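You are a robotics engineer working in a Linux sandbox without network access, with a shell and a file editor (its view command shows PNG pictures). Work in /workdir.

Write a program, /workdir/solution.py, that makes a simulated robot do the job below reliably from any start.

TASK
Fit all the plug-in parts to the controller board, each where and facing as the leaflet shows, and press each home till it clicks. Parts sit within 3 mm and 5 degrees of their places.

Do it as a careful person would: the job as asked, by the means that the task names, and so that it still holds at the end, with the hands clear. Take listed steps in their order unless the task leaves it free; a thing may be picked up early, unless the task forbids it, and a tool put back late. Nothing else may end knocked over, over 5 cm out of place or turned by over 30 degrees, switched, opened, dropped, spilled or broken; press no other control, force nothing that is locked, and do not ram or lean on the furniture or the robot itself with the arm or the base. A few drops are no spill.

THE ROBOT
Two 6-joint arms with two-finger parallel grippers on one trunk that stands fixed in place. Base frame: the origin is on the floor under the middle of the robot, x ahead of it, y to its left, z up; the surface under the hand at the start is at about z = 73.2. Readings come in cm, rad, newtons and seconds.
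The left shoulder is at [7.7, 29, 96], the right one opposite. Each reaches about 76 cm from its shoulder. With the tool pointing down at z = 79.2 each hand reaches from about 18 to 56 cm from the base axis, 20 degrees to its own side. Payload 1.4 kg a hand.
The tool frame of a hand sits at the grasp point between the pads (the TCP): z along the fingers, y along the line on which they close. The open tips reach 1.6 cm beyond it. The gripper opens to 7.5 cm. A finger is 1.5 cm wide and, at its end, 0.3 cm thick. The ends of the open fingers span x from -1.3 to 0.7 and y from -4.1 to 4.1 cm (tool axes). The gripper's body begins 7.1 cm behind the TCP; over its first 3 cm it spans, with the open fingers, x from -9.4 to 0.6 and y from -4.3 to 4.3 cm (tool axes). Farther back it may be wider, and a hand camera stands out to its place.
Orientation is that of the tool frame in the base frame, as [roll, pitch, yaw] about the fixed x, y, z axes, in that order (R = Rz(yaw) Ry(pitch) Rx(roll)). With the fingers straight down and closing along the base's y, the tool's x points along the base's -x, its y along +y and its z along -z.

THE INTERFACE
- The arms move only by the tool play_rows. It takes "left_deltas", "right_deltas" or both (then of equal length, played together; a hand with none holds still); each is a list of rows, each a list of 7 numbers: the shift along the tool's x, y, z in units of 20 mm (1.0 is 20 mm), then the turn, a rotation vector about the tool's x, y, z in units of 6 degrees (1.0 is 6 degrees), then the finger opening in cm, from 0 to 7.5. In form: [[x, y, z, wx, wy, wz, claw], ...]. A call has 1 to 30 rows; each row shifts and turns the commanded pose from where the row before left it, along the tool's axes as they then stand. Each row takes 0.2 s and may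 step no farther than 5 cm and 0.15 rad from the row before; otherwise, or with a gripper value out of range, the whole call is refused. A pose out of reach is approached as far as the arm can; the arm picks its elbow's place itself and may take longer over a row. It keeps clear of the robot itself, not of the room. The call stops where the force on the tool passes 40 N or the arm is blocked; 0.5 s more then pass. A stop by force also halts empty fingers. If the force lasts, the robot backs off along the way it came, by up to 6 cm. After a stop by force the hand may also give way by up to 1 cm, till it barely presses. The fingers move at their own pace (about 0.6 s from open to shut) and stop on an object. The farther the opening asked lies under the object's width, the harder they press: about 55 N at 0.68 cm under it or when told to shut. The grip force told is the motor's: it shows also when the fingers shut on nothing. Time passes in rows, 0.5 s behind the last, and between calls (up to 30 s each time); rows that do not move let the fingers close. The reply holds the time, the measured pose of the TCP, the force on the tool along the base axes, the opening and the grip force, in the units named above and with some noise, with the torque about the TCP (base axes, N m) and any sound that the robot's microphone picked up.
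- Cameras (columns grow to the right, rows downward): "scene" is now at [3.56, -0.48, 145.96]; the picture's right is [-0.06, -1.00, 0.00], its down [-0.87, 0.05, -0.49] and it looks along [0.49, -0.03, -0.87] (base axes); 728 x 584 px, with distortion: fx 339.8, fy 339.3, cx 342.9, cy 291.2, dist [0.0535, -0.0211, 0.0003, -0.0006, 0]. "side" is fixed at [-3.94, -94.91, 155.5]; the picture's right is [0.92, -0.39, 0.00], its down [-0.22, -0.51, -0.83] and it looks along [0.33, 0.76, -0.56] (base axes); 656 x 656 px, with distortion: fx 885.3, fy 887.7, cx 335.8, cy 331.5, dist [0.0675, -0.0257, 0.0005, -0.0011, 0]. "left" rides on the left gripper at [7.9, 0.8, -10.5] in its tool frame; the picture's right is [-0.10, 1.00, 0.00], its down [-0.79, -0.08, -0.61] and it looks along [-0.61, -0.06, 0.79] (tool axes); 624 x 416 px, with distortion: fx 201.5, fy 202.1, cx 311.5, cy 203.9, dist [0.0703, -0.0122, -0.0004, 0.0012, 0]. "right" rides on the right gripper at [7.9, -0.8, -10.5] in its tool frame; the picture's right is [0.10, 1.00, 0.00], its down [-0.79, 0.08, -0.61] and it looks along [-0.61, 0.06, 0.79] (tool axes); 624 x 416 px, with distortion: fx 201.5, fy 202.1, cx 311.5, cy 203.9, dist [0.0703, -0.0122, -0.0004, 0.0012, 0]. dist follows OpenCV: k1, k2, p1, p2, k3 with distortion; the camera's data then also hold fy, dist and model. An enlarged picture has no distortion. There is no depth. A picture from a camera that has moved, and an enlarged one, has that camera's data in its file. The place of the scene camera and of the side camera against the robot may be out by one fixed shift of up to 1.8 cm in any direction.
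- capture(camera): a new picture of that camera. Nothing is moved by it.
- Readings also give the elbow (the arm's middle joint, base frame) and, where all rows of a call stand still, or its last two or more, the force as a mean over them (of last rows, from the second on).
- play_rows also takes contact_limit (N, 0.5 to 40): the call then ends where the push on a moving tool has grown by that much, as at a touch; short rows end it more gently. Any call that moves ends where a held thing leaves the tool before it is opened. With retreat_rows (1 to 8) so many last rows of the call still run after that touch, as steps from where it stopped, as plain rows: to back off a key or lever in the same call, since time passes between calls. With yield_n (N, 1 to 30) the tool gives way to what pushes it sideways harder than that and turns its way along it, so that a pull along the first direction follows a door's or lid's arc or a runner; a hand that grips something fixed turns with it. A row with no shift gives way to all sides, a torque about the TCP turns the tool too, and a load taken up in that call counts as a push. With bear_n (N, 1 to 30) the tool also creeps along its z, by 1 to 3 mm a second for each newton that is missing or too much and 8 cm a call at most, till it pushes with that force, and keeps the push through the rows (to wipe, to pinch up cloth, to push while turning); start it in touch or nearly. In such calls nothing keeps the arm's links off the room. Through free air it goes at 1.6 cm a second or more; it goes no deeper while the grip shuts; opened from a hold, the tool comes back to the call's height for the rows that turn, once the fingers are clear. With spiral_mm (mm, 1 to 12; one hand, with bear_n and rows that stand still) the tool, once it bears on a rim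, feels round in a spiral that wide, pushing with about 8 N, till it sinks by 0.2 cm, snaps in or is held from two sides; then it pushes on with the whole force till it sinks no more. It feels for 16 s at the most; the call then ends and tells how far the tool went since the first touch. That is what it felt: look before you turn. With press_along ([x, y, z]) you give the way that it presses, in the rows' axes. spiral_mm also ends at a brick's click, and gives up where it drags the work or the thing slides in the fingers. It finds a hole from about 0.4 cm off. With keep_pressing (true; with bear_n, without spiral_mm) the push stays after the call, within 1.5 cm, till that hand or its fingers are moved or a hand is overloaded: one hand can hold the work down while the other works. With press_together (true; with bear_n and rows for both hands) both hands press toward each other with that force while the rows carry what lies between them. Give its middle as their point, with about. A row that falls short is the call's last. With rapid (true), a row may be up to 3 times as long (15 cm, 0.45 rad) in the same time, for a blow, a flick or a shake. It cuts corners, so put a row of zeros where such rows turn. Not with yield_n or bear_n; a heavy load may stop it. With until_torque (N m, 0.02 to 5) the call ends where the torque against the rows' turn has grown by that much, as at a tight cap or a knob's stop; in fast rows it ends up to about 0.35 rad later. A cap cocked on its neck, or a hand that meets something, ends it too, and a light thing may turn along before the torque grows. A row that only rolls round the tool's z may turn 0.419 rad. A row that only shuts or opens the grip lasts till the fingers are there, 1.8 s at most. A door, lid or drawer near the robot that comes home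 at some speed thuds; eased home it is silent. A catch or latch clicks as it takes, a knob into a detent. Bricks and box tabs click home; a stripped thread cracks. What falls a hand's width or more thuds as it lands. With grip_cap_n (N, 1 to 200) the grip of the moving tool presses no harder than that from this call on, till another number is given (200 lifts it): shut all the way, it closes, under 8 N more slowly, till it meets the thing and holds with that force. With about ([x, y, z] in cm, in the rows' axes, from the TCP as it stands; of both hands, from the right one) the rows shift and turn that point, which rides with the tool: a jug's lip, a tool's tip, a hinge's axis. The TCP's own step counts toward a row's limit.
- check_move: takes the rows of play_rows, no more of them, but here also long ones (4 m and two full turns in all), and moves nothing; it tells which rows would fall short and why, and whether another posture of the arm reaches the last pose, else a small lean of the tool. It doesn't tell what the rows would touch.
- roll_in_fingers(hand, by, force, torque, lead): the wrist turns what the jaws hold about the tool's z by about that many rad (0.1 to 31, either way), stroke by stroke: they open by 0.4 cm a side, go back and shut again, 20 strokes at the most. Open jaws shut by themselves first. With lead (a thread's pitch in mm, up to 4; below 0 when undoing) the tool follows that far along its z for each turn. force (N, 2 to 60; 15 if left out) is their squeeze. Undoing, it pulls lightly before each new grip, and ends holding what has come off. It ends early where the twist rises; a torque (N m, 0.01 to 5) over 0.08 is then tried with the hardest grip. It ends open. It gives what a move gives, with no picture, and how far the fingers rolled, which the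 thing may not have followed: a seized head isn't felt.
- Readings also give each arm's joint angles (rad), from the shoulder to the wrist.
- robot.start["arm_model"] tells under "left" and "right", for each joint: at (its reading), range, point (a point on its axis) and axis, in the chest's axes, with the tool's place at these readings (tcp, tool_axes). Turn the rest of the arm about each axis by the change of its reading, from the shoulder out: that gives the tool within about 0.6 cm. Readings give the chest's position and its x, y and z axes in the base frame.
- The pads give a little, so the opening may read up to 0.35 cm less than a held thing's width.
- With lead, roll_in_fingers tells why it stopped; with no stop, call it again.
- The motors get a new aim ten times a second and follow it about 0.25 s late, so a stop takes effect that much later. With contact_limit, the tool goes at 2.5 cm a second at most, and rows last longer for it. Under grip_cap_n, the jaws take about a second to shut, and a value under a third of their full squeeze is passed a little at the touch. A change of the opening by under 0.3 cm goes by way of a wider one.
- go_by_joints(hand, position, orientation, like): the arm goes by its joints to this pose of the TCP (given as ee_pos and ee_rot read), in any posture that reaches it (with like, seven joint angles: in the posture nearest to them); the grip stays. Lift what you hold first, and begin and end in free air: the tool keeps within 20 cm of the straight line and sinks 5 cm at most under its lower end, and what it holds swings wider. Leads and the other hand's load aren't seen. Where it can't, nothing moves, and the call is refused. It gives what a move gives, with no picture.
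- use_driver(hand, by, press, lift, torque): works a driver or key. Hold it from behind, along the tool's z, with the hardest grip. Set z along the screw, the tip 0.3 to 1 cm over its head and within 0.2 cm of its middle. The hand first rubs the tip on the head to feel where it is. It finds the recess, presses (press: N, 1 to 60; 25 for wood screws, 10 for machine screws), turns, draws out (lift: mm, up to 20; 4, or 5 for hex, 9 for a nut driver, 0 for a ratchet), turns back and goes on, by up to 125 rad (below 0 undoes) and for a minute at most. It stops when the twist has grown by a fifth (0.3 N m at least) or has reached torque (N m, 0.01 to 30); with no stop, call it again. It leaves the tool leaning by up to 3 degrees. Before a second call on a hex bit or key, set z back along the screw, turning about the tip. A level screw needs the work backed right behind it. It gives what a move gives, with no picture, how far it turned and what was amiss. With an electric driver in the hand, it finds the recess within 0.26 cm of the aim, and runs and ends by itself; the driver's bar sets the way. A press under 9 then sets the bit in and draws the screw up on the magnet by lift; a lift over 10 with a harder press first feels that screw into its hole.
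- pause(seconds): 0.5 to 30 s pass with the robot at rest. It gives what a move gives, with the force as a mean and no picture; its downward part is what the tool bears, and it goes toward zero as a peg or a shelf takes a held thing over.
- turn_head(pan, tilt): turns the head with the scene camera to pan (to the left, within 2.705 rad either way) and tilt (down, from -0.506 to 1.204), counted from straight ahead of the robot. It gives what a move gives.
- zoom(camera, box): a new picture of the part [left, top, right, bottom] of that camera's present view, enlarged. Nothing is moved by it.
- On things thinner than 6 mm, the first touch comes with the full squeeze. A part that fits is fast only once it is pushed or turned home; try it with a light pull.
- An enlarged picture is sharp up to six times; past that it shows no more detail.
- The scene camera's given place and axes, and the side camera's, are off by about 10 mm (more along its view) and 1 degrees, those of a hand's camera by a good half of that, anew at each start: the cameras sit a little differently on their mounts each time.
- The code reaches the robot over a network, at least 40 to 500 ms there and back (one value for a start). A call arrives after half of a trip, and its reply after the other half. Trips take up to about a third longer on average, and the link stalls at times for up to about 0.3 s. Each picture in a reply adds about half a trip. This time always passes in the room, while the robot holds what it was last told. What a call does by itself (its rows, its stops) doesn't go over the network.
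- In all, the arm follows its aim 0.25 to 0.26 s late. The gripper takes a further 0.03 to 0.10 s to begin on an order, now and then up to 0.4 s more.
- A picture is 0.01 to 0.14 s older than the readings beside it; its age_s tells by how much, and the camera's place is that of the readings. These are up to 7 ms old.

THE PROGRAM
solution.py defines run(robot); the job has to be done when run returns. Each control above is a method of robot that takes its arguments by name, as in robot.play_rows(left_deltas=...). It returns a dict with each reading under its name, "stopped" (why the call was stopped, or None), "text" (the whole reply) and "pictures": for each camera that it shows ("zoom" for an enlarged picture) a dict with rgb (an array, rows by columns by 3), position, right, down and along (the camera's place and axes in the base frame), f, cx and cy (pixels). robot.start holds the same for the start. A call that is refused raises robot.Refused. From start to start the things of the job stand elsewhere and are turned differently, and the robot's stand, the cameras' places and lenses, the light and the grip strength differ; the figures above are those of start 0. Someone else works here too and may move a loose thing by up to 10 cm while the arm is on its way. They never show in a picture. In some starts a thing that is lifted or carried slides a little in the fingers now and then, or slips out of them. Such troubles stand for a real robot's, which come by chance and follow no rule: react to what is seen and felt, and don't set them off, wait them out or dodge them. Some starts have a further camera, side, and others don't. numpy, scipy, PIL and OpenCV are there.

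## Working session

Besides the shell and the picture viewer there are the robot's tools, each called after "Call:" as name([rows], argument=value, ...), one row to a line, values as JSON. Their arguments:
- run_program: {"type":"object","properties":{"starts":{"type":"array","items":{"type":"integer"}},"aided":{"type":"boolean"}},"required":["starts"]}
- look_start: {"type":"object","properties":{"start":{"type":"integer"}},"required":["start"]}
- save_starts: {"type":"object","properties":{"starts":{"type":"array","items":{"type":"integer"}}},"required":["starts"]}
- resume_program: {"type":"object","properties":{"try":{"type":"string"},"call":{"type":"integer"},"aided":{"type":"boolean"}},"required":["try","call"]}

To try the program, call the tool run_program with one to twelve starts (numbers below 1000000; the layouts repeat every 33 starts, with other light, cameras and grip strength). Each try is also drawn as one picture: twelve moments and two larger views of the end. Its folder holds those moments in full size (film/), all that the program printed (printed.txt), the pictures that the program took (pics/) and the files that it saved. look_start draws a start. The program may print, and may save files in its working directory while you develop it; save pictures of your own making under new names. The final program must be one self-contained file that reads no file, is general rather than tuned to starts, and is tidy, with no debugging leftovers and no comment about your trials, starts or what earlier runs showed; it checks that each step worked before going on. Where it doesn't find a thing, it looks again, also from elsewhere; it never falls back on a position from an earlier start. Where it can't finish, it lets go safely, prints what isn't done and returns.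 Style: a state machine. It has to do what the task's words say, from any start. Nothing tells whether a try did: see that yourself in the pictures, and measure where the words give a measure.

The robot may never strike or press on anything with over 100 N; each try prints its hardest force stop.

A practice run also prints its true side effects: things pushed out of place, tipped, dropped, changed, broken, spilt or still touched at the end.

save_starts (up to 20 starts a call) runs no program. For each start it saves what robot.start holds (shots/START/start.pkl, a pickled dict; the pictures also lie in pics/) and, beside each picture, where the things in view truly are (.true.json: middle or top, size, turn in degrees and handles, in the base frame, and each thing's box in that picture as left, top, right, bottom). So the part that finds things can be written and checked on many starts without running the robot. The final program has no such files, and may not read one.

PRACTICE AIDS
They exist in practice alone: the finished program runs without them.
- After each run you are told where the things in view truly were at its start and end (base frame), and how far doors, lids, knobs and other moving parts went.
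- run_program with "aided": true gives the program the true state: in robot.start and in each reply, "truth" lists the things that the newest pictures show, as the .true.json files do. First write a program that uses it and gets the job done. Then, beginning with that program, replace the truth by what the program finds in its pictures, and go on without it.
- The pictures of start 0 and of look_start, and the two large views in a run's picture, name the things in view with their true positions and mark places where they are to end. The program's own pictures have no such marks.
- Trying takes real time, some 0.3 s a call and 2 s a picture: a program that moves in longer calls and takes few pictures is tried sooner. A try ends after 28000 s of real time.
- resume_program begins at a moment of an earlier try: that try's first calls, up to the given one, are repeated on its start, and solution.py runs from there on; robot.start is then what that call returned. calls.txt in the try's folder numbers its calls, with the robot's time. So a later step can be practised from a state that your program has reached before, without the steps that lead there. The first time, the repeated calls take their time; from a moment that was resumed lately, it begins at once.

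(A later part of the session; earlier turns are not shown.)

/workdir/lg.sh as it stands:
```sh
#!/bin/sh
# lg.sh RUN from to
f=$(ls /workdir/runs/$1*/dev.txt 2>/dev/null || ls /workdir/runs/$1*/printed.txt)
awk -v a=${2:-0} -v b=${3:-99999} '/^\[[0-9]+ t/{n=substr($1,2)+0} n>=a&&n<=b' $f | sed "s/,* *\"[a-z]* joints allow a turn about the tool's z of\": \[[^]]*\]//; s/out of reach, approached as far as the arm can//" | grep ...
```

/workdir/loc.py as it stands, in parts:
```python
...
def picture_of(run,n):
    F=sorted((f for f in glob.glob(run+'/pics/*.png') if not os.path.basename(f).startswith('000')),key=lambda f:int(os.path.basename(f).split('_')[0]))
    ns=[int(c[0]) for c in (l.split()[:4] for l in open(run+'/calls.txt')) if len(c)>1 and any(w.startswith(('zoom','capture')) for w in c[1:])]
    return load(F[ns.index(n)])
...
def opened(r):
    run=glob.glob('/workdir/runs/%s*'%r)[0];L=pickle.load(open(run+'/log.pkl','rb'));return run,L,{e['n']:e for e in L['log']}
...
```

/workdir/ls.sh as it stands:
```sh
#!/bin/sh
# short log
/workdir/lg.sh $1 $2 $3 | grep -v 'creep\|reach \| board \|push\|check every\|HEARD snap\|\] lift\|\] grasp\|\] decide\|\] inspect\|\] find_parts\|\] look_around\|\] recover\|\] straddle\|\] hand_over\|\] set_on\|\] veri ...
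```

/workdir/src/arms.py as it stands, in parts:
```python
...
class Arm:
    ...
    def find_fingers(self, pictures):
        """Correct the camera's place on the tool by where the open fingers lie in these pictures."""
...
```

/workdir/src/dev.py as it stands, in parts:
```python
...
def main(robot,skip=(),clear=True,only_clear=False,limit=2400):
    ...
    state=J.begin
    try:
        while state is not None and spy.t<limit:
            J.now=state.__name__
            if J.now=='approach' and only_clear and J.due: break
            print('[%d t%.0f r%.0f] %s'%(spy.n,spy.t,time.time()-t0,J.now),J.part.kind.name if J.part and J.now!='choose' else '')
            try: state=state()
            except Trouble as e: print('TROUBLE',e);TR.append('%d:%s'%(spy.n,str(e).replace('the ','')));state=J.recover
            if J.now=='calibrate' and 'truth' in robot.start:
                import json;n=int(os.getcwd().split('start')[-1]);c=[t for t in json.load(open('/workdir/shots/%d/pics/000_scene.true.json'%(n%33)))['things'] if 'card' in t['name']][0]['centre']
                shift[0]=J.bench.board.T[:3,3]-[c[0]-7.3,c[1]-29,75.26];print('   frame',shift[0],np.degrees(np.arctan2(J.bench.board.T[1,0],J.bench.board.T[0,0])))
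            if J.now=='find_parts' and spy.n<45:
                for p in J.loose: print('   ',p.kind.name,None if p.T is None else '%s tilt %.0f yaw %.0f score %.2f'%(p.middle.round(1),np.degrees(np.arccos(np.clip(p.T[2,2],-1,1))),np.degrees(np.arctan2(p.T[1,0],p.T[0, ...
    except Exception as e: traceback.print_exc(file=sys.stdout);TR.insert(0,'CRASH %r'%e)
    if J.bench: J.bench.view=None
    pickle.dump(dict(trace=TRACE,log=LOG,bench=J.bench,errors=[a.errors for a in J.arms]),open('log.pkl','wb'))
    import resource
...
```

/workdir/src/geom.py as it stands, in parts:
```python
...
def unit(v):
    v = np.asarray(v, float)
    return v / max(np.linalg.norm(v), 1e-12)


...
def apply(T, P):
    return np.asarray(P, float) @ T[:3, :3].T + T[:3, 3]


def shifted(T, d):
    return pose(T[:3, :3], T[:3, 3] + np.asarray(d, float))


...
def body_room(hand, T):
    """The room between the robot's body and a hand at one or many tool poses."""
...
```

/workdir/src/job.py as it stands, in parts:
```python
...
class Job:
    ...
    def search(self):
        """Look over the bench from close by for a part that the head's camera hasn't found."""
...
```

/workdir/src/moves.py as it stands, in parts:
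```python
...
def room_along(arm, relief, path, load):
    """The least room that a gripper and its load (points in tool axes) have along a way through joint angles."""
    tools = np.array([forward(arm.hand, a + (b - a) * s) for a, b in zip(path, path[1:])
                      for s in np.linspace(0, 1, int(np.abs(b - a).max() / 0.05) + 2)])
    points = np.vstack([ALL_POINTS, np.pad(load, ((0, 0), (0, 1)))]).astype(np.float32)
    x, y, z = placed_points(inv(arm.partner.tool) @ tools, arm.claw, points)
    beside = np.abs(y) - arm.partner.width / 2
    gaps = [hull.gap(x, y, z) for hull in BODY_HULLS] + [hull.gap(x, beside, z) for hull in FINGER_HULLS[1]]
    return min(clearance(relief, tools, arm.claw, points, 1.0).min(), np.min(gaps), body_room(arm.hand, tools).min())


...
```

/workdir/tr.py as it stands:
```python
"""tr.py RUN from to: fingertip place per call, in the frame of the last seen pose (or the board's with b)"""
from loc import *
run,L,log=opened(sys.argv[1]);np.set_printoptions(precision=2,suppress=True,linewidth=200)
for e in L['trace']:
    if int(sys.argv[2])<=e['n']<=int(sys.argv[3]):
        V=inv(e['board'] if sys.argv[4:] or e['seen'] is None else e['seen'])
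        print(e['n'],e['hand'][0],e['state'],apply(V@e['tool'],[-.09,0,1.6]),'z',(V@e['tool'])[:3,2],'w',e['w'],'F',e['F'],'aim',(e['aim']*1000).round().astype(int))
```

```bash
cd /workdir; python view.py 035_start44 m.jpg 400 4 701 709 720 728; python tr.py 035_start44 700 730 | cut -c1-150; ./ls.sh 035_start44 1097 1200 | cut -c1-150;  python tr.py 035_start44 1097 1100 b | cut -c1-150; python tr.py 035_start42 338 344 b | cut -c1-150
```

```text
700 r approach [13.77 -2.39 25.21] z [-0.04  1.   -0.04] w 3.82 F [-3. -4.  1.] aim [ 15  33 -24  22  24  25]
702 r straddle [ 0.01 -0.67  1.08] z [0. 1. 0.] w 3.82 F [-0. -0.  2.] aim [ 18  33   5 -23  23  10]
703 r straddle [-0.09 -0.6   0.77] z [ 0.    1.   -0.02] w 3.82 F [-0. -0.  1.] aim [  9  17   6 -29 -18  11]
704 r nestle [-0.19 -0.55  0.57] z [ 0.    1.   -0.03] w 3.82 F [-1. -1.  1.] aim [  8  16   7 -36 -19  11]
705 r nestle [-0.21 -0.54  0.46] z [ 0.    1.   -0.03] w 3.82 F [-1. -0.  1.] aim [  7  17   5 -31 -17 -13]
706 r nestle [-0.26 -0.52  0.47] z [ 0.    1.   -0.03] w 3.82 F [ 1. -1.  1.] aim [  8  17   4 -30 -10  -5]
707 r nestle [-0.12 -0.13  0.64] z [ 0.01  1.   -0.02] w 3.82 F [-3. -3.  8.] aim [  7  51   5 -20 -10  -5]
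708 r nestle [-0.08 -0.15  0.58] z [ 0.01  1.   -0.02] w 3.82 F [-2. -1.  7.] aim [  0  31  16 -37 -18   2]
710 r nestle [-0.28 -0.74  0.64] z [-0.01  1.   -0.01] w 3.82 F [ 1.  1. -2.] aim [ 15 -27 -15  20  23  21]
711 r nestle [-0.14 -0.48  0.61] z [ 0.    1.   -0.01] w 3.82 F [-2. -2.  2.] aim [  8  33  -7  12 -18  13]
712 r nestle [-0.25 -0.48  0.57] z [-0.    1.   -0.02] w 3.82 F [-2. -1.  1.] aim [  7  19  -8 -32 -13  12]
713 r nestle [-0.27 -0.43  0.44] z [ 0.    1.   -0.02] w 3.82 F [-1. -1.  0.] aim [  9  16  -7 -29 -15  10]
714 r nestle [-0.13 -0.47  0.52] z [ 0.    1.   -0.02] w 3.82 F [-1. -3.  1.] aim [  6  17  -7  14 -11   9]
715 r nestle [-0.25 -0.45  0.57] z [ 0.    1.   -0.02] w 3.82 F [-2. -2.  1.] aim [  8  17  -9 -30 -12  11]
716 r nestle [-0.14 -0.44  0.48] z [ 0.01  1.   -0.02] w 3.82 F [-2. -3.  1.] aim [  6  16  -7 -21 -19   9]
717 r nestle [-0.23 -0.45  0.44] z [ 0.01  1.   -0.03] w 3.82 F [-2. -2.  1.] aim [  7  16  -5 -31 -10  11]
718 r nestle [0.01 0.13 0.64] z [ 0.02  1.   -0.01] w 3.82 F [-3. -5.  5.] aim [  6  41   1 -25  -9  10]
719 r nestle [0.05 0.11 0.57] z [ 0.02  1.   -0.01] w 3.85 F [-1.  1.  6.] aim [ -1  19  24 -46 -17   2]
721 r nestle [-0.2  -0.68  0.86] z [-0.    1.   -0.01] w 3.82 F [ 3.  2. -2.] aim [ 18 -28   9  15  25  21]
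722 r nestle [-0.03 -0.65  0.86] z [ 0.01  1.   -0.01] w 3.82 F [ 3.  2. -0.] aim [ 10 -22   7   9 -21  11]
723 r nestle [-0.24 -0.59  0.51] z [ 0.01  1.   -0.03] w 3.82 F [ 2.  2. -1.] aim [  8 -22   8 -35 -17  -9]
724 r nestle [-0.27 -0.6   0.48] z [ 0.01  1.   -0.03] w 3.82 F [ 1.  1. -1.] aim [  7 -23  10 -35 -11  -7]
725 r nestle [-0.31 -0.58  0.41] z [ 0.01  1.   -0.04] w 3.82 F [ 2.  3. -2.] aim [  7 -20   6 -27 -10  -7]
726 r nestle [-0.03  0.07  0.63] z [ 0.02  1.   -0.02] w 3.82 F [-1.  1.  6.] aim [  6  46   7 -19  -9  -5]
727 r nestle [0.02 0.07 0.6 ] z [ 0.02  1.   -0.02] w 3.81 F [-1.  2.  6.] aim [ -1  26  15 -38 -16   4]
729 r nestle [0.03 0.06 0.58] z [ 0.02  1.   -0.03] w 3.81 F [-0.  2.  5.] aim [  1  17  12 -30 -10   4]
730 r grasp [-0.56  0.07  0.47] z [-0.    1.   -0.04] w 0.01 F [0. 1. 3.] aim [  5  18  11 -12 -18   5]
 next 1.8 r y-15+ tip[0.75, 0.02, 3.58] fit
[1097 t2182] align bridge
TROUBLE the hand doesn't get over the socket
[1115 t2210] approach bridge
 plan 6.9 r z+165- tip[1.29, 1.1, 3.42] pass > y-15- tip[-0.73, 0.0, 3.34] gap 1.08 2.5 [39. 0. 85.]
 #1117 locate 0.84 [-0.2 -0. -0.2] [ 0.22 0.05 -0.38]
 plan 6.9 r z+165- tip[1.29, 1.1, 3.42] pass > y-15- tip[-0.73, 0.0, 3.34] gap 1.08 2.5 [39. 0. 85.]
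 #1127 hold 0.63 w1.21 [ 0.6 0.7 -0.7] [0.09 0.03 0.09]
 next 6.2 r z+165- tip[1.43, 0.98, 3.44] pass > y-15- tip[-0.73, 0.0, 3.34] gap 1.22 2.4 [39. 0. 85.]
[1127 t2258] meet bridge
 #1129 hold 0.63 w1.21 [-0.3 0.1 0. ] [-0.02 -0.02 0.03]
[1131 t2272] take bridge
 #1132 passed 0.76 [ 0.6 0.7 -0.7] [0.04 0.18 0.1 ]
 #1134 passed 0.79 [0.7 0.6 0.4] [ 0.09 -0.01 0.16]
 #1143 hold 0.85 w3.90 [ 0. 0.1 -0. ] [0.11 0.02 0.14]
 next 2.7 l y-15- tip[-0.89, 0.03, 3.31] fit
[1143 t2290] align bridge
 #1145 hold 0.85 w3.90 [-0. -0.3 -0.2] [0.01 0. 0.01]
 off [-0.07 0.21 1.81] [-0.1 0.6 0.3] F [-7. 3. -1.] e -0.06 
 #1150 hold 0.85 w3.90 [-0. 0.2 0.1] [ 0. -0. -0.]
 TOUCH 0.92 [-0.03 0.03 -0.1 ] [ 0.3 0.1 -0.4] F [-4. 1. 2.] e 0.02 
[1150 t2302] press bridge
 #1158 home 0.83 [ 0.4 -0.6 -0.1] [-0.04 -0.03 -0.03]
Fitted the bridge (posts).
[1158 t2313] finish bridge
Not done: the red fuse (10 A).
real 3091 cpu 515 sim 2319 calls 1159 mem 496 fitted 12 ["206:fingers don't get round purple driver", "459:relay doesn't click", '730:fingers missed r
1098 r align [-0.08  2.9   4.48] z [-0.23 -0.04 -0.97] w 3.88 F [5. 2. 1.] aim [ 16 -44  87 -85  23  -8]
1099 r align [-0.2   3.01  4.37] z [-0.23 -0.04 -0.97] w 3.88 F [7. 3. 3.] aim [ 16 -44  84 -76  23  -7]
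1100 r recover [-0.75  4.25  6.79] z [-0.25 -0.   -0.97] w 3.88 F [-4. -2. -1.] aim [  8 -11  54  21  10  -5]
338 l hand_over [-11.73 -14.46  10.95] z [ 0.78 -0.27 -0.56] w 2.63 F [-0. -1. -2.] aim [ -7 -43  -8  20 -10 -17]
339 l hand_over [-14.   -13.55  12.67] z [ 0.78 -0.27 -0.56] w 2.63 F [-1. -1. -3.] aim [ -9 -37 -19  22  -8 -17]
340 l hand_over [-59.48 -27.1   25.54] z [-0.17  0.19 -0.97] w 2.63 F [3. 2. 2.] aim [ -8 -16  14  30  26 -31]
342 r align [1.88 4.58 6.41] z [ 0.    0.3  -0.95] w 0.95 F [1. 0. 0.] aim [ -7  -7  29 -31  -7 -14]
343 r align [1.89 4.59 6.41] z [ 0.    0.3  -0.95] w 0.95 F [2. 1. 0.] aim [ -7  -8  30 -31  -7 -14]
344 r recover [1.83 5.   9.21] z [ 0.    0.31 -0.95] w 0.95 F [-4. -1. -0.] aim [ -2  -6  55 -15  -7  -9]
```

View /workdir/tmp/m.jpg

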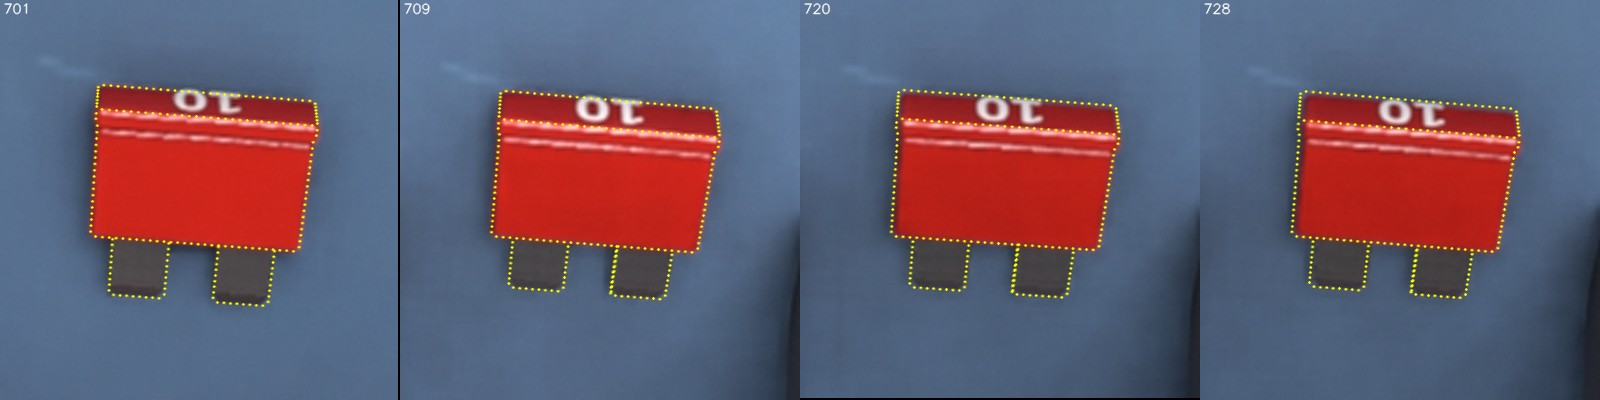

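```bash
cd /workdir; cat > tmp/q1.py <<'E'
import sys;sys.path.insert(0,'/workdir')
from loc import *
run,L,log=opened(sys.argv[1]);np.set_printoptions(precision=2,suppress=True,linewidth=200)
print(L['bench'].board.T[:3,3],[e[:6] for e in L['errors']])
for e in L['trace']:
    if int(sys.argv[2])<=e['n']<=int(sys.argv[3]): print(e['n'],e['hand'][0],e['state'],e['tool'][:3,3],e['q'],'aim',(e['aim']*1000).round().astype(int),'room %.1f'%body_room(e['hand'],e['tool']))
E
python tmp/q1.py 035_start44 1095 1100; python tmp/q1.py 035_start42 340 344;  python tmp/q1.py 035_start38 155 160; python tmp/q1.py 035_start38 639 645; ./lg.sh 035_start42 320 345 | tail -12; sed -n '1098,1100p' runs/035_start44/calls.txt | cut -c1-300
```

```text
[46.77 -2.03 75.15] [array([ 0.  , -0.  ,  0.  ,  0.02, -0.02,  0.07]), array([-0.01, -0.  ,  0.01,  0.05,  0.03,  0.01])]
1095 l hand_over [30.13  4.72 87.73] [ 0.42  0.33  2.81 -1.31 -0.89  0.16] aim [-14 -37   9  41 -31 -22] room 6.3
1096 l hand_over [ 23.94  48.53 102.  ] [-0.81 -0.12  1.77  1.22 -0.01 -0.  ] aim [ -3  -5 -40  47  28 -17] room 6.4
1098 r align [49.73 -2.47 81.17] [ 0.56  1.21  0.59  1.25 -0.22 -0.97] aim [ 16 -44  87 -85  23  -8] room 27.1
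1099 r align [49.83 -2.35 81.05] [ 0.56  1.21  0.59  1.24 -0.22 -0.97] aim [ 16 -44  84 -76  23  -7] room 27.2
1100 r recover [51.02 -1.85 83.47] [ 0.56  1.27  0.38  1.36 -0.21 -0.97] aim [  8 -11  54  21  10  -5] room 28.1
[ 52.7  -10.27  75.03] [array([-0.03,  0.02, -0.02,  0.05, -0.02, -0.01]), array([ 0.03, -0.02,  0.02, -0.04,  0.04,  0.03])]
340 l hand_over [ 24.16  48.36 102.1 ] [-0.8  -0.11  1.76  1.24 -0.01  0.02] aim [ -8 -16  14  30  26 -31] room 6.6
342 r align [ 56.75 -12.06  82.94] [0.35 1.13 0.68 1.04 0.1  0.31] aim [ -7  -7  29 -31  -7 -14] room 27.8
343 r align [ 56.76 -12.07  82.94] [0.35 1.13 0.68 1.04 0.1  0.31] aim [ -7  -8  30 -31  -7 -14] room 27.8
344 r recover [ 57.16 -12.01  85.74] [0.34 1.18 0.47 1.19 0.1  0.31] aim [ -2  -6  55 -15  -7  -9] room 28.6
[36.4  -2.14 75.38] [array([ 0.05, -0.01,  0.01, -0.02,  0.03,  0.04]), array([-0.04,  0.  ,  0.01,  0.08,  0.  ,  0.03])]
155 r approach [26.16 11.28 80.51] [ 1.11  0.83  1.34  0.89 -0.26 -1.24] aim [  7  23 -16  24 -19 -14] room 2.3
157 r straddle [25.78 11.38 79.71] [ 1.12  0.84  1.35  0.86 -0.26 -1.24] aim [ 1  1 -3  3  0 -1] room 1.9
158 r straddle [25.91 11.39 79.73] [ 1.12  0.84  1.35  0.86 -0.26 -1.24] aim [ 2 -5 -4  5 -3  0] room 2.1
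159 r straddle [25.87 11.55 79.36] [ 1.12  0.84  1.36  0.84 -0.27 -1.24] aim [ 1  1  0 -1  1  2] room 2.0
160 r straddle [26.   11.47 79.41] [ 1.12  0.84  1.36  0.84 -0.26 -1.24] aim [ 3 -3 -4 -1 -2  2] room 2.1
[36.4  -2.14 75.38] [array([ 0.05, -0.01,  0.01, -0.02,  0.03,  0.04]), array([-0.04,  0.  ,  0.01,  0.08,  0.  ,  0.03])]
639 r approach [25.59 15.84 79.18] [ 1.18  1.08  0.91  1.24 -0.21 -2.  ] aim [  3  35 -16 -22  -8 -19] room 1.5
641 r straddle [25.39 15.64 77.7 ] [ 1.18  1.08  0.97  1.17 -0.2  -1.98] aim [ 0 -1  3 -3  0  2] room 1.2
642 r straddle [25.34 15.66 77.64] [ 1.18  1.07  1.    1.15 -0.2  -1.98] aim [-1  1  0  1  0  0] room 1.1
643 r straddle [25.34 15.69 77.65] [ 1.18  1.07  1.    1.15 -0.2  -1.98] aim [-1  1  0  0 -1  1] room 1.1
644 r straddle [25.32 15.7  77.66] [ 1.18  1.07  1.    1.15 -0.2  -1.98] aim [-1  2  0  0 -1  1] room 1.1
645 r straddle [25.36 15.68 77.67] [ 1.18  1.07  1.    1.15 -0.2  -1.98] aim [ 0 -1  1  0 -1  1] room 1.1
   #331 passed 0.85 [-0.8 -0.6  0.3] [-0.05  0.18  0.16]
   reach 2 calls [-0.02  0.03 -0.  ]
   #334 passed 0.82 [-0.1  0.2  0.2] [-0.    0.03  0.17]
   reach 1 calls [ 0.06 -0.01  0.01]
[336 t516 r773] hand_over blue driver
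[340 t525 r783] inspect blue driver
   #341 hold 0.79 w0.95 [0.1 0.1 0.3] [0.04 0.02 0.03]
[341 t525 r784] decide blue driver
   next 0.9 r x+15- tip[0.17, 0.29, 1.71] fit
[341 t525 r784] align blue driver
TROUBLE the hand doesn't get over the socket
[343 t533 r792] recover blue driver
1098 2189.0 s play_rows
1099 2190.4 s play_rows
1100 2192.3 s play_rows
```

```bash
cd /workdir; ./ls.sh 035_start35 600 790 | cut -c1-130; python view.py 035_start35 m.jpg 330 5 622 728 731 733 740 743 745 752 754 782
```

```text
[601 t954] approach red fuse
 plan 21.0 r x-75+ tip[0.0, -0.02, 1.12] put [23. -5. 73.]
 #603 locate 1.17 [-0.3 2. 0.1] [-0.03 0.03 -0.4 ]
 plan 21.0 r x-75+ tip[0.0, -0.02, 0.89] put [23. -5. 73.]
[605 t973] nestle red fuse
 #608 extra {'right hand ': "row 2 (row 2: the arm would meet the robot's body; short by 0.9 cm and 0.035 rad)"}
 #610 near 0.75 dz 0.11
 tip [ 0.2 -0.09 1.21] slid [-0.14 0.04 0.45]
 #618 near 0.65 dz 0.07
 tip [-0.03 -0.07 0.8 ] slid [-0.03 0.01 0.08]
 #622 hold 0.78 w1.78 [ 0. -34.5 -0.4] [-0.09 -0. 0.25]
 next NONE
TROUBLE no way on with the red fuse
[638 t1012] approach red fuse
 plan 18.9 r ?+30+ tip[-0.01, -0.13, 1.01] drop [24. -4. 73.]
 #640 locate 1.61 [ 2. -0.5 -0.2] [ 0.38 0.71 -0.07]
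 plan 18.9 r ?+30+ tip[-0.01, -0.16, 1.01] drop [24. -4. 73.]
[641 t1030] nestle red fuse
 #647 near 0.83 dz 0.44
 tip [-0.08 0.24 0.88] slid [-0. -0.02 0.04]
 #657 near 0.84 dz 0.38
 tip [-0.22 0.17 1.18] slid [-0.01 -0.05 0.08]
 #667 near 0.85 dz 0.42
 tip [0.06 0.19 1.13] slid [-0.01 -0.06 0.09]
TROUBLE the fingers missed the red fuse
[681 t1071] approach red fuse
 plan 13.4 r x-105+ tip[0.0, -0.02, 0.81] pass > y+15- tip[0.03, 0.0, 1.57] gap 0.26 2.8 [31. -1. 86.]
 #683 locate 1.39 [ 0.7 -0.9 -0.1] [-0.3 0.41 0.15]
 plan 13.4 r x-105+ tip[0.0, -0.02, 0.81] pass > y+15- tip[0.03, 0.0, 1.57] gap 0.26 2.8 [31. -1. 86.]
[684 t1086] nestle red fuse
 #690 near 0.73 dz 0.42
 tip [-0.12 0.39 0.61] slid [-0.18 0.01 -0.15]
 #701 near 0.78 dz 0.46
 tip [-0.02 0.43 0.89] slid [-0.19 0.01 -0.16]
 #705 near 0.82 dz 0.43
 tip [-0.27 0.44 0.77] slid [-0.18 0.01 -0.14]
 #715 near 0.76 dz 0.39
 tip [-0.18 0.4 0.94] slid [-0.05 0. -0.04]
 #722 near 0.73 dz 0.43
 tip [-0.25 0.43 0.82] slid [-0.05 0. -0.04]
 #726 hold 0.81 w1.79 [ 0.2 0.5 -0.2] [-0.05 0.04 -0.03]
 next 7.1 r x-105+ tip[-0.04, 0.33, 0.87] pass > y-15+ tip[-0.03, 0.0, 1.57] gap 0.30 2.9 [31. -1. 86.]
[726 t1130] meet red fuse
 #728 hold 0.66 w1.79 [ 0.1 3.1 -0.2] [-0.01 0.02 0.09]
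[730 t1140] take red fuse
 #731 passed 0.50 [0.4 1.3 0.6] [ 0.46 -0.08 -0.02]
 #734 passed 0.58 [0.3 0.7 0.1] [ 0.14 -0.02 0.04]
 #740 hold 0.66 w1.79 [-0. 0. 0.] [ 0. -0. -0.]
 #741 passed 0.63 [ 1. -0.2 0.4] [ 0.13 -0.29 -0.04]
 #743 passed 0.61 [ 0.4 -0.7 0.5] [-0.03 -0.1 0.03]
 #749 hold 0.66 w1.79 [-0. -0. 0.] [ 0. -0. -0.]
 #750 passed 0.54 [-0.4 -0. 0.3] [0.09 0.11 0.02]
 #755 passed 0.47 [-0. -0.1 -0.2] [ 0. -0.04 0.02]
 #763 hold 0.66 w1.79 [-0. -0. -0.] [ 0. -0. -0.]
[763 t1176] meet_otherwise red fuse
 next 5.8 r x-105+ tip[-0.05, 0.4, 0.83] pass > x-15+ tip[0.0, -0.51, 1.07] gap 0.35 2.5 [31. -1. 86.]
[764 t1181] meet red fuse
 #766 hold 0.66 w1.79 [-0.1 -2. 0.1] [-0. -0.03 -0.04]
[768 t1190] take red fuse
 #769 passed 0.79 [0.8 0.7 0.2] [ 0.28 -0.76 0.17]
 #773 passed 0.85 [-0.7 -0.5 0.3] [-0. 0.03 0.17]
 #781 play_rows STOP None HEARD thud, thud
 #782 hold 0.15 w2.35 [-1.3 -2.9 -1.2] [-0.51 0.15 -0.39]
TROUBLE the red fuse isn't in the fingers as it should beTraceback (most recent call last):
  File "/workdir/view.py", line 16, in <module>
    n=int(a.lstrip('rw'));e=log[n];p=picture_of(run,n);items=[]
                            ~~~^^^
KeyError: 733
```

```bash
cd /workdir; python view.py 035_start35 m.jpg 330 5 618 622 728 731 734 741 743 750 755 773; python tr.py 035_start35 731 762 | cut -c1-120
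```

```text
732 l take [-0.24 -0.15  2.46] z [ 0.26 -0.01 -0.97] w 1.34 F [-1.  3.  3.] aim [  2  13 -18 -26  12  16]
733 l take [-0.34 -0.03  2.48] z [ 0.24 -0.01 -0.97] w 1.34 F [ 2.  0. -4.] aim [ -3 -28 -15  39   1   7]
735 l take [-0.2  -0.49  1.56] z [ 0.24 -0.02 -0.97] w 1.34 F [-3.  5.  3.] aim [  3  20 -24 -37  -2  13]
736 l take [-0.19 -0.44  1.45] z [ 0.25 -0.01 -0.97] w 1.34 F [-1.  4.  2.] aim [  2   8 -13 -28 -33   5]
737 l take [-0.17 -0.43  1.45] z [ 0.25 -0.01 -0.97] w 1.34 F [-2.  4.  2.] aim [  2   7 -14 -34 -35   4]
738 l take [-0.18 -0.43  1.44] z [ 0.25 -0.01 -0.97] w 1.33 F [-1.  3.  3.] aim [  2   6 -13 -41 -35   4]
739 l take [-0.78 -0.02  4.28] z [ 0.25 -0.   -0.97] w 1.34 F [ 2. -4. -3.] aim [-17 -25  15  28 -36 -15]
742 l take [-0.3  -0.07  2.53] z [ 0.26 -0.   -0.97] w 1.34 F [-1.  2.  2.] aim [  5  11 -21 -18  17  13]
744 l take [0.04 0.09 1.4 ] z [ 0.25  0.   -0.97] w 1.34 F [-2.  2.  1.] aim [  0  11 -20 -14   4 -14]
745 l take [-0.11  0.02  1.43] z [ 0.24  0.   -0.97] w 1.34 F [ 1. -0.  2.] aim [ -1  10  19 -29  13  -8]
746 l take [-0.11 -0.02  1.48] z [ 0.24  0.01 -0.97] w 0.0 F [1. 0. 3.] aim [-1  0 11 -3 13 -9]
747 l take [-0.11 -0.04  1.49] z [ 0.24  0.01 -0.97] w 1.41 F [1. 0. 2.] aim [-1  1 11 -5 12 -8]
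748 l take [-0.74  0.    4.38] z [ 0.26 -0.   -0.97] w 1.41 F [ 2. -3. -4.] aim [-17 -21  13  27 -33 -17]
751 l take [-0.14 -0.16  2.47] z [ 0.26 -0.01 -0.97] w 1.41 F [-1.  3.  3.] aim [ -2  12 -19 -25   3  10]
752 l take [-0.55 -0.15  2.48] z [ 0.23 -0.01 -0.97] w 1.41 F [ 0.  0. -4.] aim [ -3 -32 -13  35   5   8]
753 l take [-0.52  0.01  2.53] z [ 0.24 -0.01 -0.97] w 1.41 F [ 0.  0. -0.] aim [ -3 -14 -13 -24 -34   6]
754 l take [-0.38  0.14  2.52] z [ 0.24 -0.   -0.97] w 1.41 F [-0.  0. -1.] aim [ -2 -14 -12 -10 -26   6]
756 l take [-0.05 -0.31  1.56] z [ 0.25 -0.   -0.97] w 1.4 F [-3.  3.  2.] aim [  4   9 -27 -13   8  11]
757 l take [-0.03 -0.3   1.55] z [ 0.25 -0.01 -0.97] w 1.4 F [-1.  3.  1.] aim [  3   9 -13 -33   8   7]
758 l take [-0.02 -0.3   1.54] z [ 0.25 -0.01 -0.97] w 1.4 F [-2.  3.  2.] aim [  2   9 -13 -34   7   7]
759 l take [-0.04 -0.29  1.54] z [ 0.25 -0.01 -0.97] w 1.41 F [-1.  4.  2.] aim [  3  10 -13 -37   8   7]
760 l take [-0.09  0.31  1.49] z [ 0.25  0.02 -0.97] w 0.0 F [-1.  2.  2.] aim [  3   5 -12  -9   8   7]
761 l take [-0.05 -0.15  1.44] z [ 0.25  0.   -0.97] w 1.39 F [-1.  2.  2.] aim [  0   2 -12 -20   2   1]
762 l take [-0.75 -0.06  4.44] z [ 0.25 -0.   -0.97] w 1.39 F [ 2. -3. -3.] aim [-18 -21   9  32 -37 -14]
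```

View /workdir/tmp/m.jpg

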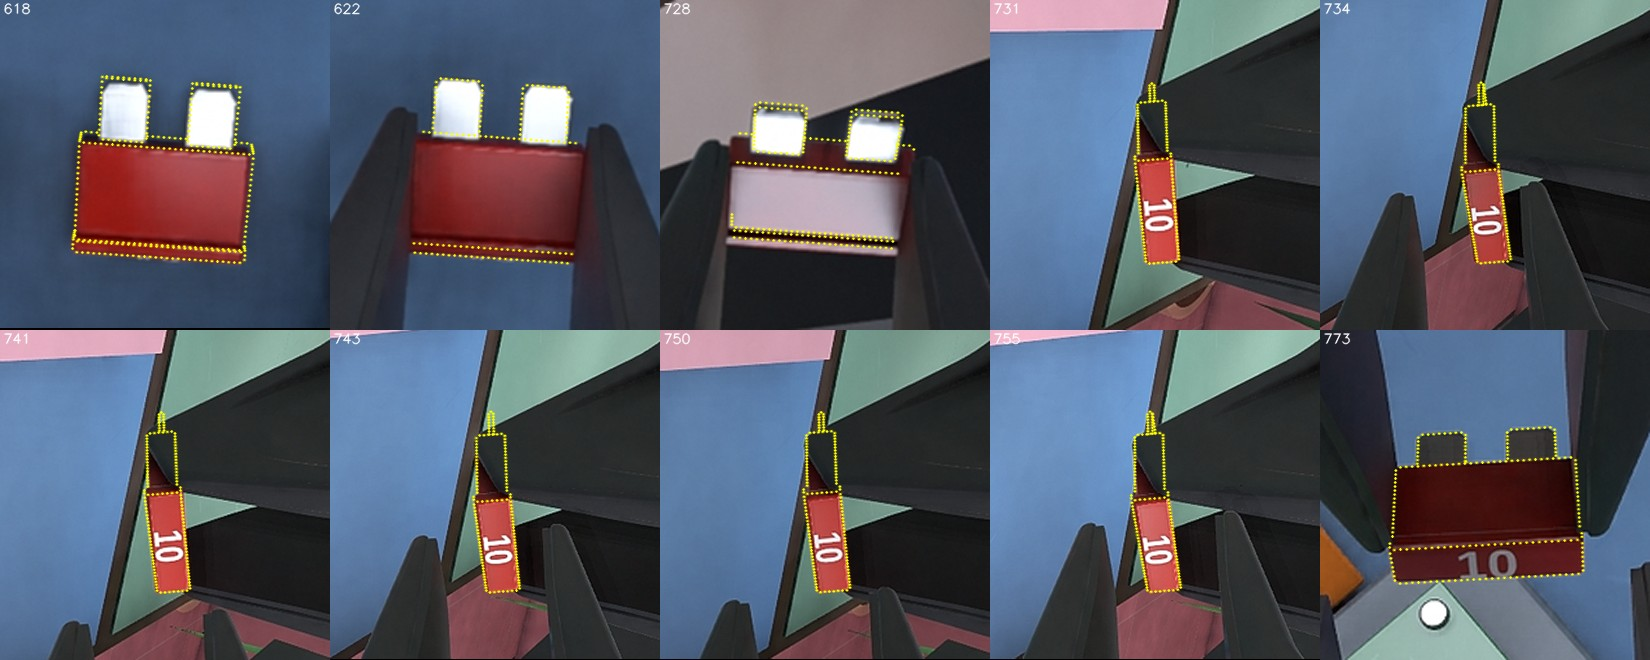

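```bash
cd /workdir; cat > tmp/st3.py <<'E'
import sys;sys.path.insert(0,'/workdir')
from loc import *
import re
np.set_printoptions(precision=2,suppress=True)
for d in sorted(glob.glob('/workdir/runs/03[345]_*')):
    if not os.path.exists(d+'/log.pkl'): continue
    run,L,log=opened(d.split('/')[-1]);txt=open(d+('/dev.txt' if os.path.exists(d+'/dev.txt') else '/printed.txt')).read().split('\n')
    E={};n=None
    for l in txt:
        m=re.match(r'\s+#(\d+) hold',l)
        if m: n=int(m[1])
        m=re.search(r'TOUCH (\S+).* e (\S+)',l)
        if m: E[n]=float(m[2])
    ns=sorted(log);last=None
    for i,n in enumerate(ns):
        e=log[n]
        if e['state']=='take' and 'got' in e: last=e
        if e['state']=='inspect' and last is not None and last['hand']==e['hand']:
            m=KINDS[e['kind']].model;tip=lambda C,M:apply(inv(M@C),[-.09,0,1.6])
            j=i
            while log[ns[j+1]]['state'] in('align','set_on','press'): j+=1
            f=log[ns[j]];err=E.get(ns[j],np.nan)
            C=shifted(f['C2'],unit(apply(f['C2'],m.centre))*err)
            print(d[-11:],n,e['kind'],'closed',tip(e['C'],e['mount']),'first',tip(e['C2'],e['mount']),'final',tip(C,f['mount']),'e',err,'farther %.2f'%(np.linalg.norm(apply(C,m.centre))-np.linalg.norm(apply(e['C'],m.centre))),log[ns[j+1]]['state'])
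            last=None
E
python tmp/st3.py; grep -h fingers runs/035*/dev.txt | grep float | sed 's/np.float32//; s/array//' | paste - - | sed 's/  */ /g'
```

```text
033_start37 369 blue driver closed [ 0.15 -0.05  1.97] first [ 0.16 -0.12  1.98] final [ 0.16 -0.07  1.96] e -0.1 farther 0.01 verify
033_start37 418 blue driver closed [0.15 0.29 1.79] first [ 0.17 -0.    2.04] final [0.17 0.02 2.03] e -0.06 farther 0.37 verify
033_start37 566 relay closed [-0.    0.44  2.56] first [-0.07  0.2   2.72] final [0.   0.07 2.86] e 0.14 farther 0.47 verify
033_start37 699 orange plug closed [ 0.25 -0.    1.7 ] first [0.41 0.03 1.76] final [0.45 0.03 1.72] e -0.02 farther -0.07 verify
033_start37 785 red fuse closed [-0.32  0.    1.56] first [-0.37 -0.02  1.56] final [-0.33 -0.04  1.57] e 0.04 farther 0.06 verify
033_start37 952 green fuse closed [0.13 0.   1.43] first [0.19 0.08 1.34] final [0.07 0.11 1.15] e -0.22 farther -0.27 verify
033_start42 100 blue driver closed [-0.08 -0.    1.81] first [-0.16  0.03  2.25] final [-0.09  0.03  2.14] e -0.22 farther 0.31 verify
033_start42 640 card closed [-0.    0.01  0.55] first [ 0.   -0.    0.59] final [nan nan nan] e nan farther nan approach
033_start42 684 card closed [0.   0.41 2.02] first [0.01 0.37 2.04] final [0.02 0.42 1.99] e -0.24 farther -0.01 verify
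033_start42 805 orange plug closed [0.   0.23 1.57] first [0.02 0.11 1.65] final [0.02 0.05 1.74] e 0.12 farther 0.24 verify
033_start46 307 green plug closed [0.09 0.   1.74] first [0.2  0.01 1.92] final [0.29 0.   1.97] e 0.1 farther 0.30 verify
033_start46 377 orange plug closed [-0.35 -0.    1.64] first [-0.    0.    1.92] final [0.01 0.01 1.92] e 0.06 farther 0.42 approach
033_start46 550 grey plug closed [-0.   -0.93  1.04] first [-0.02 -0.9   0.99] final [-0.03 -0.73  0.44] e -0.66 farther -0.60 approach
033_start46 714 grey plug closed [-0.   -0.99  1.19] first [-0.01 -1.31  1.66] final [-0.01 -1.32  1.68] e 0.02 farther 0.56 verify
033_start46 784 red fuse closed [-0.2  -0.    1.58] first [-0.15 -0.02  1.53] final [-0.19  0.    1.49] e -0.06 farther -0.06 verify
033_start46 847 green fuse closed [-0.09  0.    1.54] first [ 0.11 -0.03  1.41] final [0.37 0.   1.65] e 0.36 farther 0.43 verify
033_start46 905 bridge closed [-0.98  0.    3.53] first [-0.97 -0.    3.45] final [-1.07 -0.01  3.44] e 0.02 farther 0.01 verify
035_start33 865 green plug closed [-0.03 -0.    1.21] first [-0.28  0.07  1.53] final [-0.13  0.06  1.38] e -0.14 farther 0.19 verify
035_start33 909 orange plug closed [ 0.24 -0.    1.65] first [-0.    0.06  1.78] final [0.01 0.06 1.76] e -0.02 farther 0.24 verify
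035_start33 968 grey plug closed [-0.   -0.07  1.79] first [-0.04 -0.13  1.86] final [-0.04 -0.19  1.97] e 0.1 farther 0.21 verify
035_start33 1024 red fuse closed [-0.31 -0.    1.64] first [-0.06 -0.05  1.92] final [ 0.02 -0.07  1.97] e 0.08 farther 0.47 verify
035_start33 1130 green fuse closed [0.03 0.   1.53] first [ 0.03 -0.04  1.52] final [ 0.16 -0.06  1.57] e -0.36 farther 0.12 verify
035_start34 292 relay closed [0.   0.33 2.07] first [-0.04  0.35  2.15] final [-0.01  0.27  2.22] e 0.12 farther 0.15 verify
035_start34 346 card closed [ 0.   -0.06  0.24] first [-0.01  0.08  0.33] final [nan nan nan] e nan farther nan approach
035_start34 386 card closed [ 0.   -0.06  1.89] first [ 0.   -0.15  1.9 ] final [ 0.   -0.16  1.92] e -0.06 farther 0.08 verify
035_start34 425 green plug closed [0.   0.   1.49] first [-0.19  0.    1.36] final [-0.06 -0.01  1.23] e -0.14 farther -0.14 verify
035_start34 573 grey plug closed [-0.   -0.04  1.51] first [-0.02 -0.44  1.8 ] final [-0.01 -0.44  1.88] e 0.08 farther 0.56 verify
035_start34 631 red fuse closed [ 0.   -0.    1.53] first [-0.34 -0.01  1.76] final [-0.39  0.03  1.71] e -0.06 farther 0.46 meet
035_start34 663 red fuse closed [-0.    0.26  0.67] first [0.   0.17 0.74] final [nan nan nan] e nan farther nan meet
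035_start34 680 red fuse closed [-0.07  0.    1.57] first [0.16 0.06 1.42] final [nan nan nan] e nan farther nan meet
035_start34 694 red fuse closed [-0.    0.24  0.46] first [-0.   -0.01  0.62] final [nan nan nan] e nan farther nan meet
035_start34 710 red fuse closed [0.08 0.   1.5 ] first [0.34 0.05 1.31] final [nan nan nan] e nan farther nan meet
035_start34 725 red fuse closed [0.   0.29 0.55] first [0.01 0.15 0.66] final [nan nan nan] e nan farther nan meet
035_start34 739 red fuse closed [ 0.01 -0.    1.43] first [0.21 0.06 1.33] final [nan nan nan] e nan farther nan meet
035_start34 753 red fuse closed [-0.    0.28  0.54] first [-0.    0.14  0.62] final [nan nan nan] e nan farther nan meet
035_start34 769 red fuse closed [0.03 0.   1.5 ] first [0.23 0.04 1.35] final [0.31 0.03 1.43] e 0.12 farther 0.16 verify
035_start34 820 green fuse closed [0.12 0.   1.39] first [-0.01 -0.05  1.22] final [-0.   -0.05  1.21] e -0.02 farther 0.01 verify
035_start35 449 orange plug closed [0.   0.11 1.75] first [-0.   -0.17  1.82] final [-0.01 -0.22  1.89] e 0.08 farther 0.32 verify
035_start35 782 red fuse closed [ 0.   -0.49  1.06] first [-0.17 -0.04  0.56] final [nan nan nan] e nan farther nan approach
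035_start35 1040 bridge closed [-0.81 -0.    3.5 ] first [-0.71  0.01  3.69] final [-0.77 -0.    3.59] e -0.02 farther 0.10 verify
035_start38 560 red fuse closed [-0.05  0.    1.58] first [-0.38  0.05  1.83] final [-0.11  0.17  1.54] e -0.34 farther 0.01 approach
035_start41 308 processor closed [-0.3   0.    1.21] first [-0.3  -0.01  1.16] final [-0.56 -0.02  1.46] e 0.3 farther 0.35 verify
035_start41 494 green plug closed [-0.23  0.    1.41] first [-0.55 -0.    1.87] final [-0.46 -0.01  1.8 ] e -0.1 farther 0.44 verify
035_start41 611 grey plug closed [-0.    0.27  1.5 ] first [0.   0.24 1.55] final [0.   0.26 1.55] e -0.02 farther 0.06 verify
035_start41 798 green fuse closed [-0.09  0.    1.58] first [0.31 0.02 1.85] final [0.31 0.03 1.83] e -0.04 farther 0.44 verify
035_start42 157 blue driver closed [-0.02 -0.    1.73] first [ 0.23 -0.02  1.9 ] final [0.24 0.02 1.56] e -0.38 farther -0.16 approach
035_start42 341 blue driver closed [0.15 0.22 1.72] first [0.17 0.25 1.75] final [nan nan nan] e nan farther nan approach
035_start42 1019 card closed [-0.    0.14  1.47] first [0.   0.22 1.45] final [nan nan nan] e nan farther nan approach
035_start42 1091 card closed [0.   0.45 1.95] first [0.04 0.3  1.85] final [0.02 0.44 1.74] e -0.2 farther -0.09 verify
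035_start42 1252 grey plug closed [0.   0.34 1.61] first [-0.01  0.33  1.58] final [0.   0.3  1.67] e 0.0 farther 0.08 verify
035_start42 1335 red fuse closed [-0.44  0.    1.38] first [-0.33 -0.01  1.31] final [-0.27  0.01  1.35] e 0.06 farther 0.11 verify
035_start42 1408 green fuse closed [-0.4  -0.    1.44] first [-0.05  0.03  1.69] final [-0.11  0.03  1.63] e -0.06 farther 0.36 verify
035_start42 1468 bridge closed [-1.1   0.    3.23] first [-1.2   0.    3.36] final [-1.25 -0.    3.45] e 0.12 farther 0.25 verify
035_start44 70 bridge closed [ 2.38 -0.    4.33] first [2.07 0.03 3.62] final [nan nan nan] e nan farther nan approach
035_start44 174 blue driver closed [ 0.15 -0.05  1.69] first [ 0.14 -0.16  1.66] final [ 0.14 -0.13  1.64] e -0.04 farther 0.03 verify
035_start44 501 relay closed [0.   0.36 2.78] first [-0.02  0.36  2.8 ] final [-0.01  0.32  2.84] e 0.08 farther 0.06 verify
035_start44 1058 green fuse closed [-0.11 -0.    1.36] first [-0.35  0.02  1.67] final [-0.38 -0.03  1.68] e 0.02 farther 0.42 verify
035_start44 1097 bridge closed [0.86 0.   3.55] first [0.71 0.02 3.63] final [nan nan nan] e nan farther nan approach
035_start44 1143 bridge closed [-0.73 -0.    3.26] first [-0.87  0.02  3.37] final [-0.88  0.02  3.39] e 0.02 farther 0.09 verify
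035_start47 55 bridge closed [-3.99 -0.    3.28] first [-4.24 -0.02  2.92] final [nan nan nan] e nan farther nan approach
035_start47 142 blue driver closed [0.15 0.21 1.94] first [0.14 0.13 1.98] final [0.14 0.14 1.98] e -0.02 farther 0.07 verify
035_start47 454 processor closed [0.34 0.   1.1 ] first [0.38 0.   1.15] final [ 0.35 -0.01  1.07] e -0.08 farther -0.02 verify
035_start47 516 relay closed [ 0.   -0.23  2.58] first [ 0.   -0.12  2.49] final [ 0.01 -0.09  2.45] e -0.02 farther -0.20 verify
035_start47 608 orange plug closed [-0.    0.13  1.65] first [-0.01  0.15  1.77] final [-0.02  0.15  1.8 ] e 0.0 farther 0.14 verify
035_start47 689 red fuse closed [ 0.03 -0.    1.67] first [ 0.28 -0.06  2.02] final [ 0.03 -0.03  1.76] e -0.36 farther 0.06 verify
035_start47 805 green fuse closed [ 0.01 -0.    1.67] first [-0.06  0.01  1.6 ] final [-0.15  0.01  1.71] e -0.26 farther 0.15 verify
035_start47 861 bridge closed [-0.97  0.    3.46] first [-1.05  0.02  3.73] final [-1.07  0.02  3.72] e 0.0 farther 0.25 verify
 fingers ((0.51071036), ([ 0.33, -0.41, 0.34]))	 fingers ((0.56848216), ([-0.34, -0.67, -0.06]))
 fingers ((0.50489235), ([-0.66, -0.42, -0.56]))	 fingers ((0.5856191), ([ 0.08, -0.12, -0.1 ]))
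 fingers ((0.6515176), ([-0.06, 0.24, -0.78]))	 fingers ((0.5316171), ([-0.38, -0.13, -0.52]))
 fingers ((0.43238354), ([-0.85, -0.68, 0.48]))	 fingers ((0.62282264), ([ 0.03, -0.4 , -0.22]))
 fingers ((0.5107375), ([0.78, 0.62, 0.44]))	 fingers ((0.5360747), ([0.47, 0.37, 0.22]))
 fingers ((0.48081982), ([-0.49, 0.45, -0.66]))	 fingers ((0.59069544), ([ 0.54, 0.64, -1.74]))
 fingers ((0.5730871), ([-0.41, -0.02, -0.38]))	 fingers ((0.51662374), ([0.09, 0.15, 0.46]))
 fingers ((0.4548192), ([-0.15, -0.13, -0. ]))	 fingers ((0.50183976), ([-0.15, -0.73, 0.5 ]))
```

```bash
cd /workdir; cat > tmp/ff.py <<'E'
import sys;sys.path.insert(0,'/workdir')
from loc import *
np.set_printoptions(precision=2,suppress=True)
cv2.setNumThreads(1)
import json
for r in sys.argv[1:]:
    run,L,log=opened(r)
    for hand in SIDE:
        es=[e for e in log.values() if e['state']=='calibrate' and e['hand']==hand];ps=[]
        for e in es: p=picture_of(run,e['n']);p.width=e['width'];ps.append(p)
        a=Arm.__new__(Arm);out=[]
        for group in [[p] for p in ps]+[ps]:
            a.mount=es[0]['mount'];s,sh=a.find_fingers(group);out.append('%.2f%s'%(s,sh))
        print(r[-2:],hand[0],' '.join(out).replace('  ',' '))
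E
(python tmp/ff.py 035_start33 035_start34 035_start35 035_start38 > tmp/o1.txt 2>&1 &  python tmp/ff.py 035_start41 035_start42 035_start44 035_start47 > tmp/o2.txt 2>&1; wait); cat tmp/o1.txt tmp/o2.txt; ./ls.sh 035_start34 630 770 | grep 'next\|plan'
```

```text
33 l 0.51[ 0.33 -0.41 0.34] 0.46[ 0.32 -0.42 0.3 ] 0.56[ 0.32 -0.4  0.3 ] 0.47[ 0.33 -0.4  0.3 ] 0.50[ 0.33 -0.4  0.3 ]
33 r 0.57[-0.34 -0.67 -0.06] 0.59[-0.34 -0.67 -0.06] 0.56[-0.34 -0.67 -0.06] 0.59[-0.34 -0.67 -0.06] 0.58[-0.34 -0.67 -0.06]
34 l 0.50[-0.66 -0.42 -0.56] 0.54[-0.65 -0.41 -0.6 ] 0.58[-0.65 -0.4 -0.62] 0.60[-0.65 -0.4 -0.64] 0.55[-0.65 -0.41 -0.6 ]
34 r 0.59[ 0.08 -0.12 -0.1 ] 0.58[ 0.08 -0.12 -0.1 ] 0.58[ 0.08 -0.12 -0.1 ] 0.62[ 0.08 -0.12 -0.1 ] 0.59[ 0.08 -0.12 -0.1 ]
35 l 0.65[-0.06 0.24 -0.78] 0.61[-0.07 0.25 -0.78] 0.57[-0.06 0.23 -0.76] 0.67[-0.06 0.24 -0.78] 0.62[-0.07 0.24 -0.78]
35 r 0.53[-0.38 -0.13 -0.52] 0.62[-0.38 -0.13 -0.48] 0.61[-0.38 -0.13 -0.5 ] 0.60[-0.38 -0.11 -0.52] 0.59[-0.38 -0.12 -0.5 ]
38 l 0.43[-0.85 -0.68 0.48] 0.58[-0.86 -0.73 0.52] 0.55[-0.86 -0.74 0.54] 0.57[-0.85 -0.74 0.56] 0.51[-0.85 -0.68 0.46] 0.52[-0.86 -0.72 0.5 ]
38 r 0.62[ 0.03 -0.4 -0.22] 0.59[ 0.04 -0.39 -0.24] 0.64[ 0.03 -0.39 -0.26] 0.66[ 0.02 -0.4 -0.24] 0.63[ 0.03 -0.39 -0.26]
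41 l 0.51[0.78 0.62 0.44] 0.58[0.78 0.63 0.4 ] 0.53[0.78 0.64 0.38] 0.54[0.78 0.63 0.4 ] 0.54[0.78 0.63 0.4 ]
41 r 0.54[0.47 0.37 0.22] 0.60[0.47 0.4 0.14] 0.58[0.47 0.41 0.12] 0.60[0.47 0.4 0.16] 0.57[0.47 0.4 0.14]
42 l 0.48[-0.49 0.45 -0.66] 0.49[-0.49 0.38 -0.58] 0.60[-0.48 0.4 -0.6 ] 0.48[-0.49 0.46 -0.64] 0.50[-0.48 0.45 -0.66]
42 r 0.59[ 0.54 0.64 -1.74] 0.58[ 0.55 0.63 -1.72] 0.59[ 0.55 0.65 -1.76] 0.58[ 0.55 0.63 -1.74] 0.58[ 0.55 0.64 -1.74]
44 l 0.57[-0.41 -0.02 -0.38] 0.53[-0.41 -0.03 -0.4 ] 0.69[-0.41 -0.02 -0.4 ] 0.61[-0.41 -0.01 -0.42] 0.58[-0.41 0.  -0.4 ] 0.69[-0.42 -0.02 -0.4 ] 0.63[-0.41 -0.04 -0.36] 0.61[-0.41 -0.02 -0.4 ]
44 r 0.52[0.09 0.15 0.46] 0.64[0.09 0.14 0.42] 0.51[0.1 0.13 0.48] 0.60[0.1 0.14 0.46] 0.57[0.1 0.14 0.48] 0.59[0.1 0.12 0.48] 0.51[0.1 0.1 0.54] 0.56[0.1 0.13 0.48]
47 l 0.45[-0.15 -0.13 -0. ] 0.62[-0.16 -0.12 0.02] 0.58[-0.15 -0.11 -0. ] 0.52[-0.16 -0.13 0.04] 0.48[-0.15 -0.14 0.04] 0.56[-0.15 -0.12 0.04] 0.53[-0.15 -0.12 0.02]
47 r 0.50[-0.15 -0.73 0.5 ] 0.56[-0.15 -0.73 0.44] 0.54[-0.15 -0.72 0.44] 0.38[-0.16 -0.73 0.42] 0.49[-0.15 -0.72 0.46]
 next 1.8 l y-15+ tip[-0.29, -0.02, 1.72] fit
 next 14.3 l y+15+ tip[-0.39, 0.03, 1.71] pass > x+90+ tip[0.0, 0.16, 0.72] gap 0.43 2.9 [38. -0. 85.]
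 next 7.5 r x+90+ tip[0.01, 0.23, 0.71] pass > y+15- tip[0.03, 0.0, 1.57] gap 0.37 3.8 [38. -0. 86.]
 next 16.6 l y+15- tip[0.12, 0.07, 1.38] pass > x+90+ tip[0.0, 0.16, 0.49] gap 0.31 2.9 [38. -0. 86.]
 next 7.5 r x+90+ tip[0.0, 0.04, 0.59] pass > y+15- tip[0.03, 0.0, 1.57] gap 0.37 4.0 [38. -0. 86.]
 next 23.4 l y+15- tip[0.3, 0.05, 1.26] pass > x+90+ tip[0.0, 0.16, 0.49] gap 0.11 2.9 [38. -0. 86.]
 next 7.5 r x+90+ tip[0.01, 0.2, 0.63] pass > y+15- tip[0.03, 0.0, 1.57] gap 0.37 3.9 [38. -0. 86.]
 next 19.1 l y+15- tip[0.17, 0.06, 1.29] pass > x+90+ tip[0.0, 0.16, 0.49] gap 0.24 2.9 [38. -0. 86.]
 next 7.5 r x+90+ tip[0.0, 0.19, 0.58] pass > y+15- tip[0.03, 0.0, 1.57] gap 0.38 3.9 [38. -0. 86.]
 next 5.7 l y+15- tip[0.19, 0.05, 1.31] fit
```

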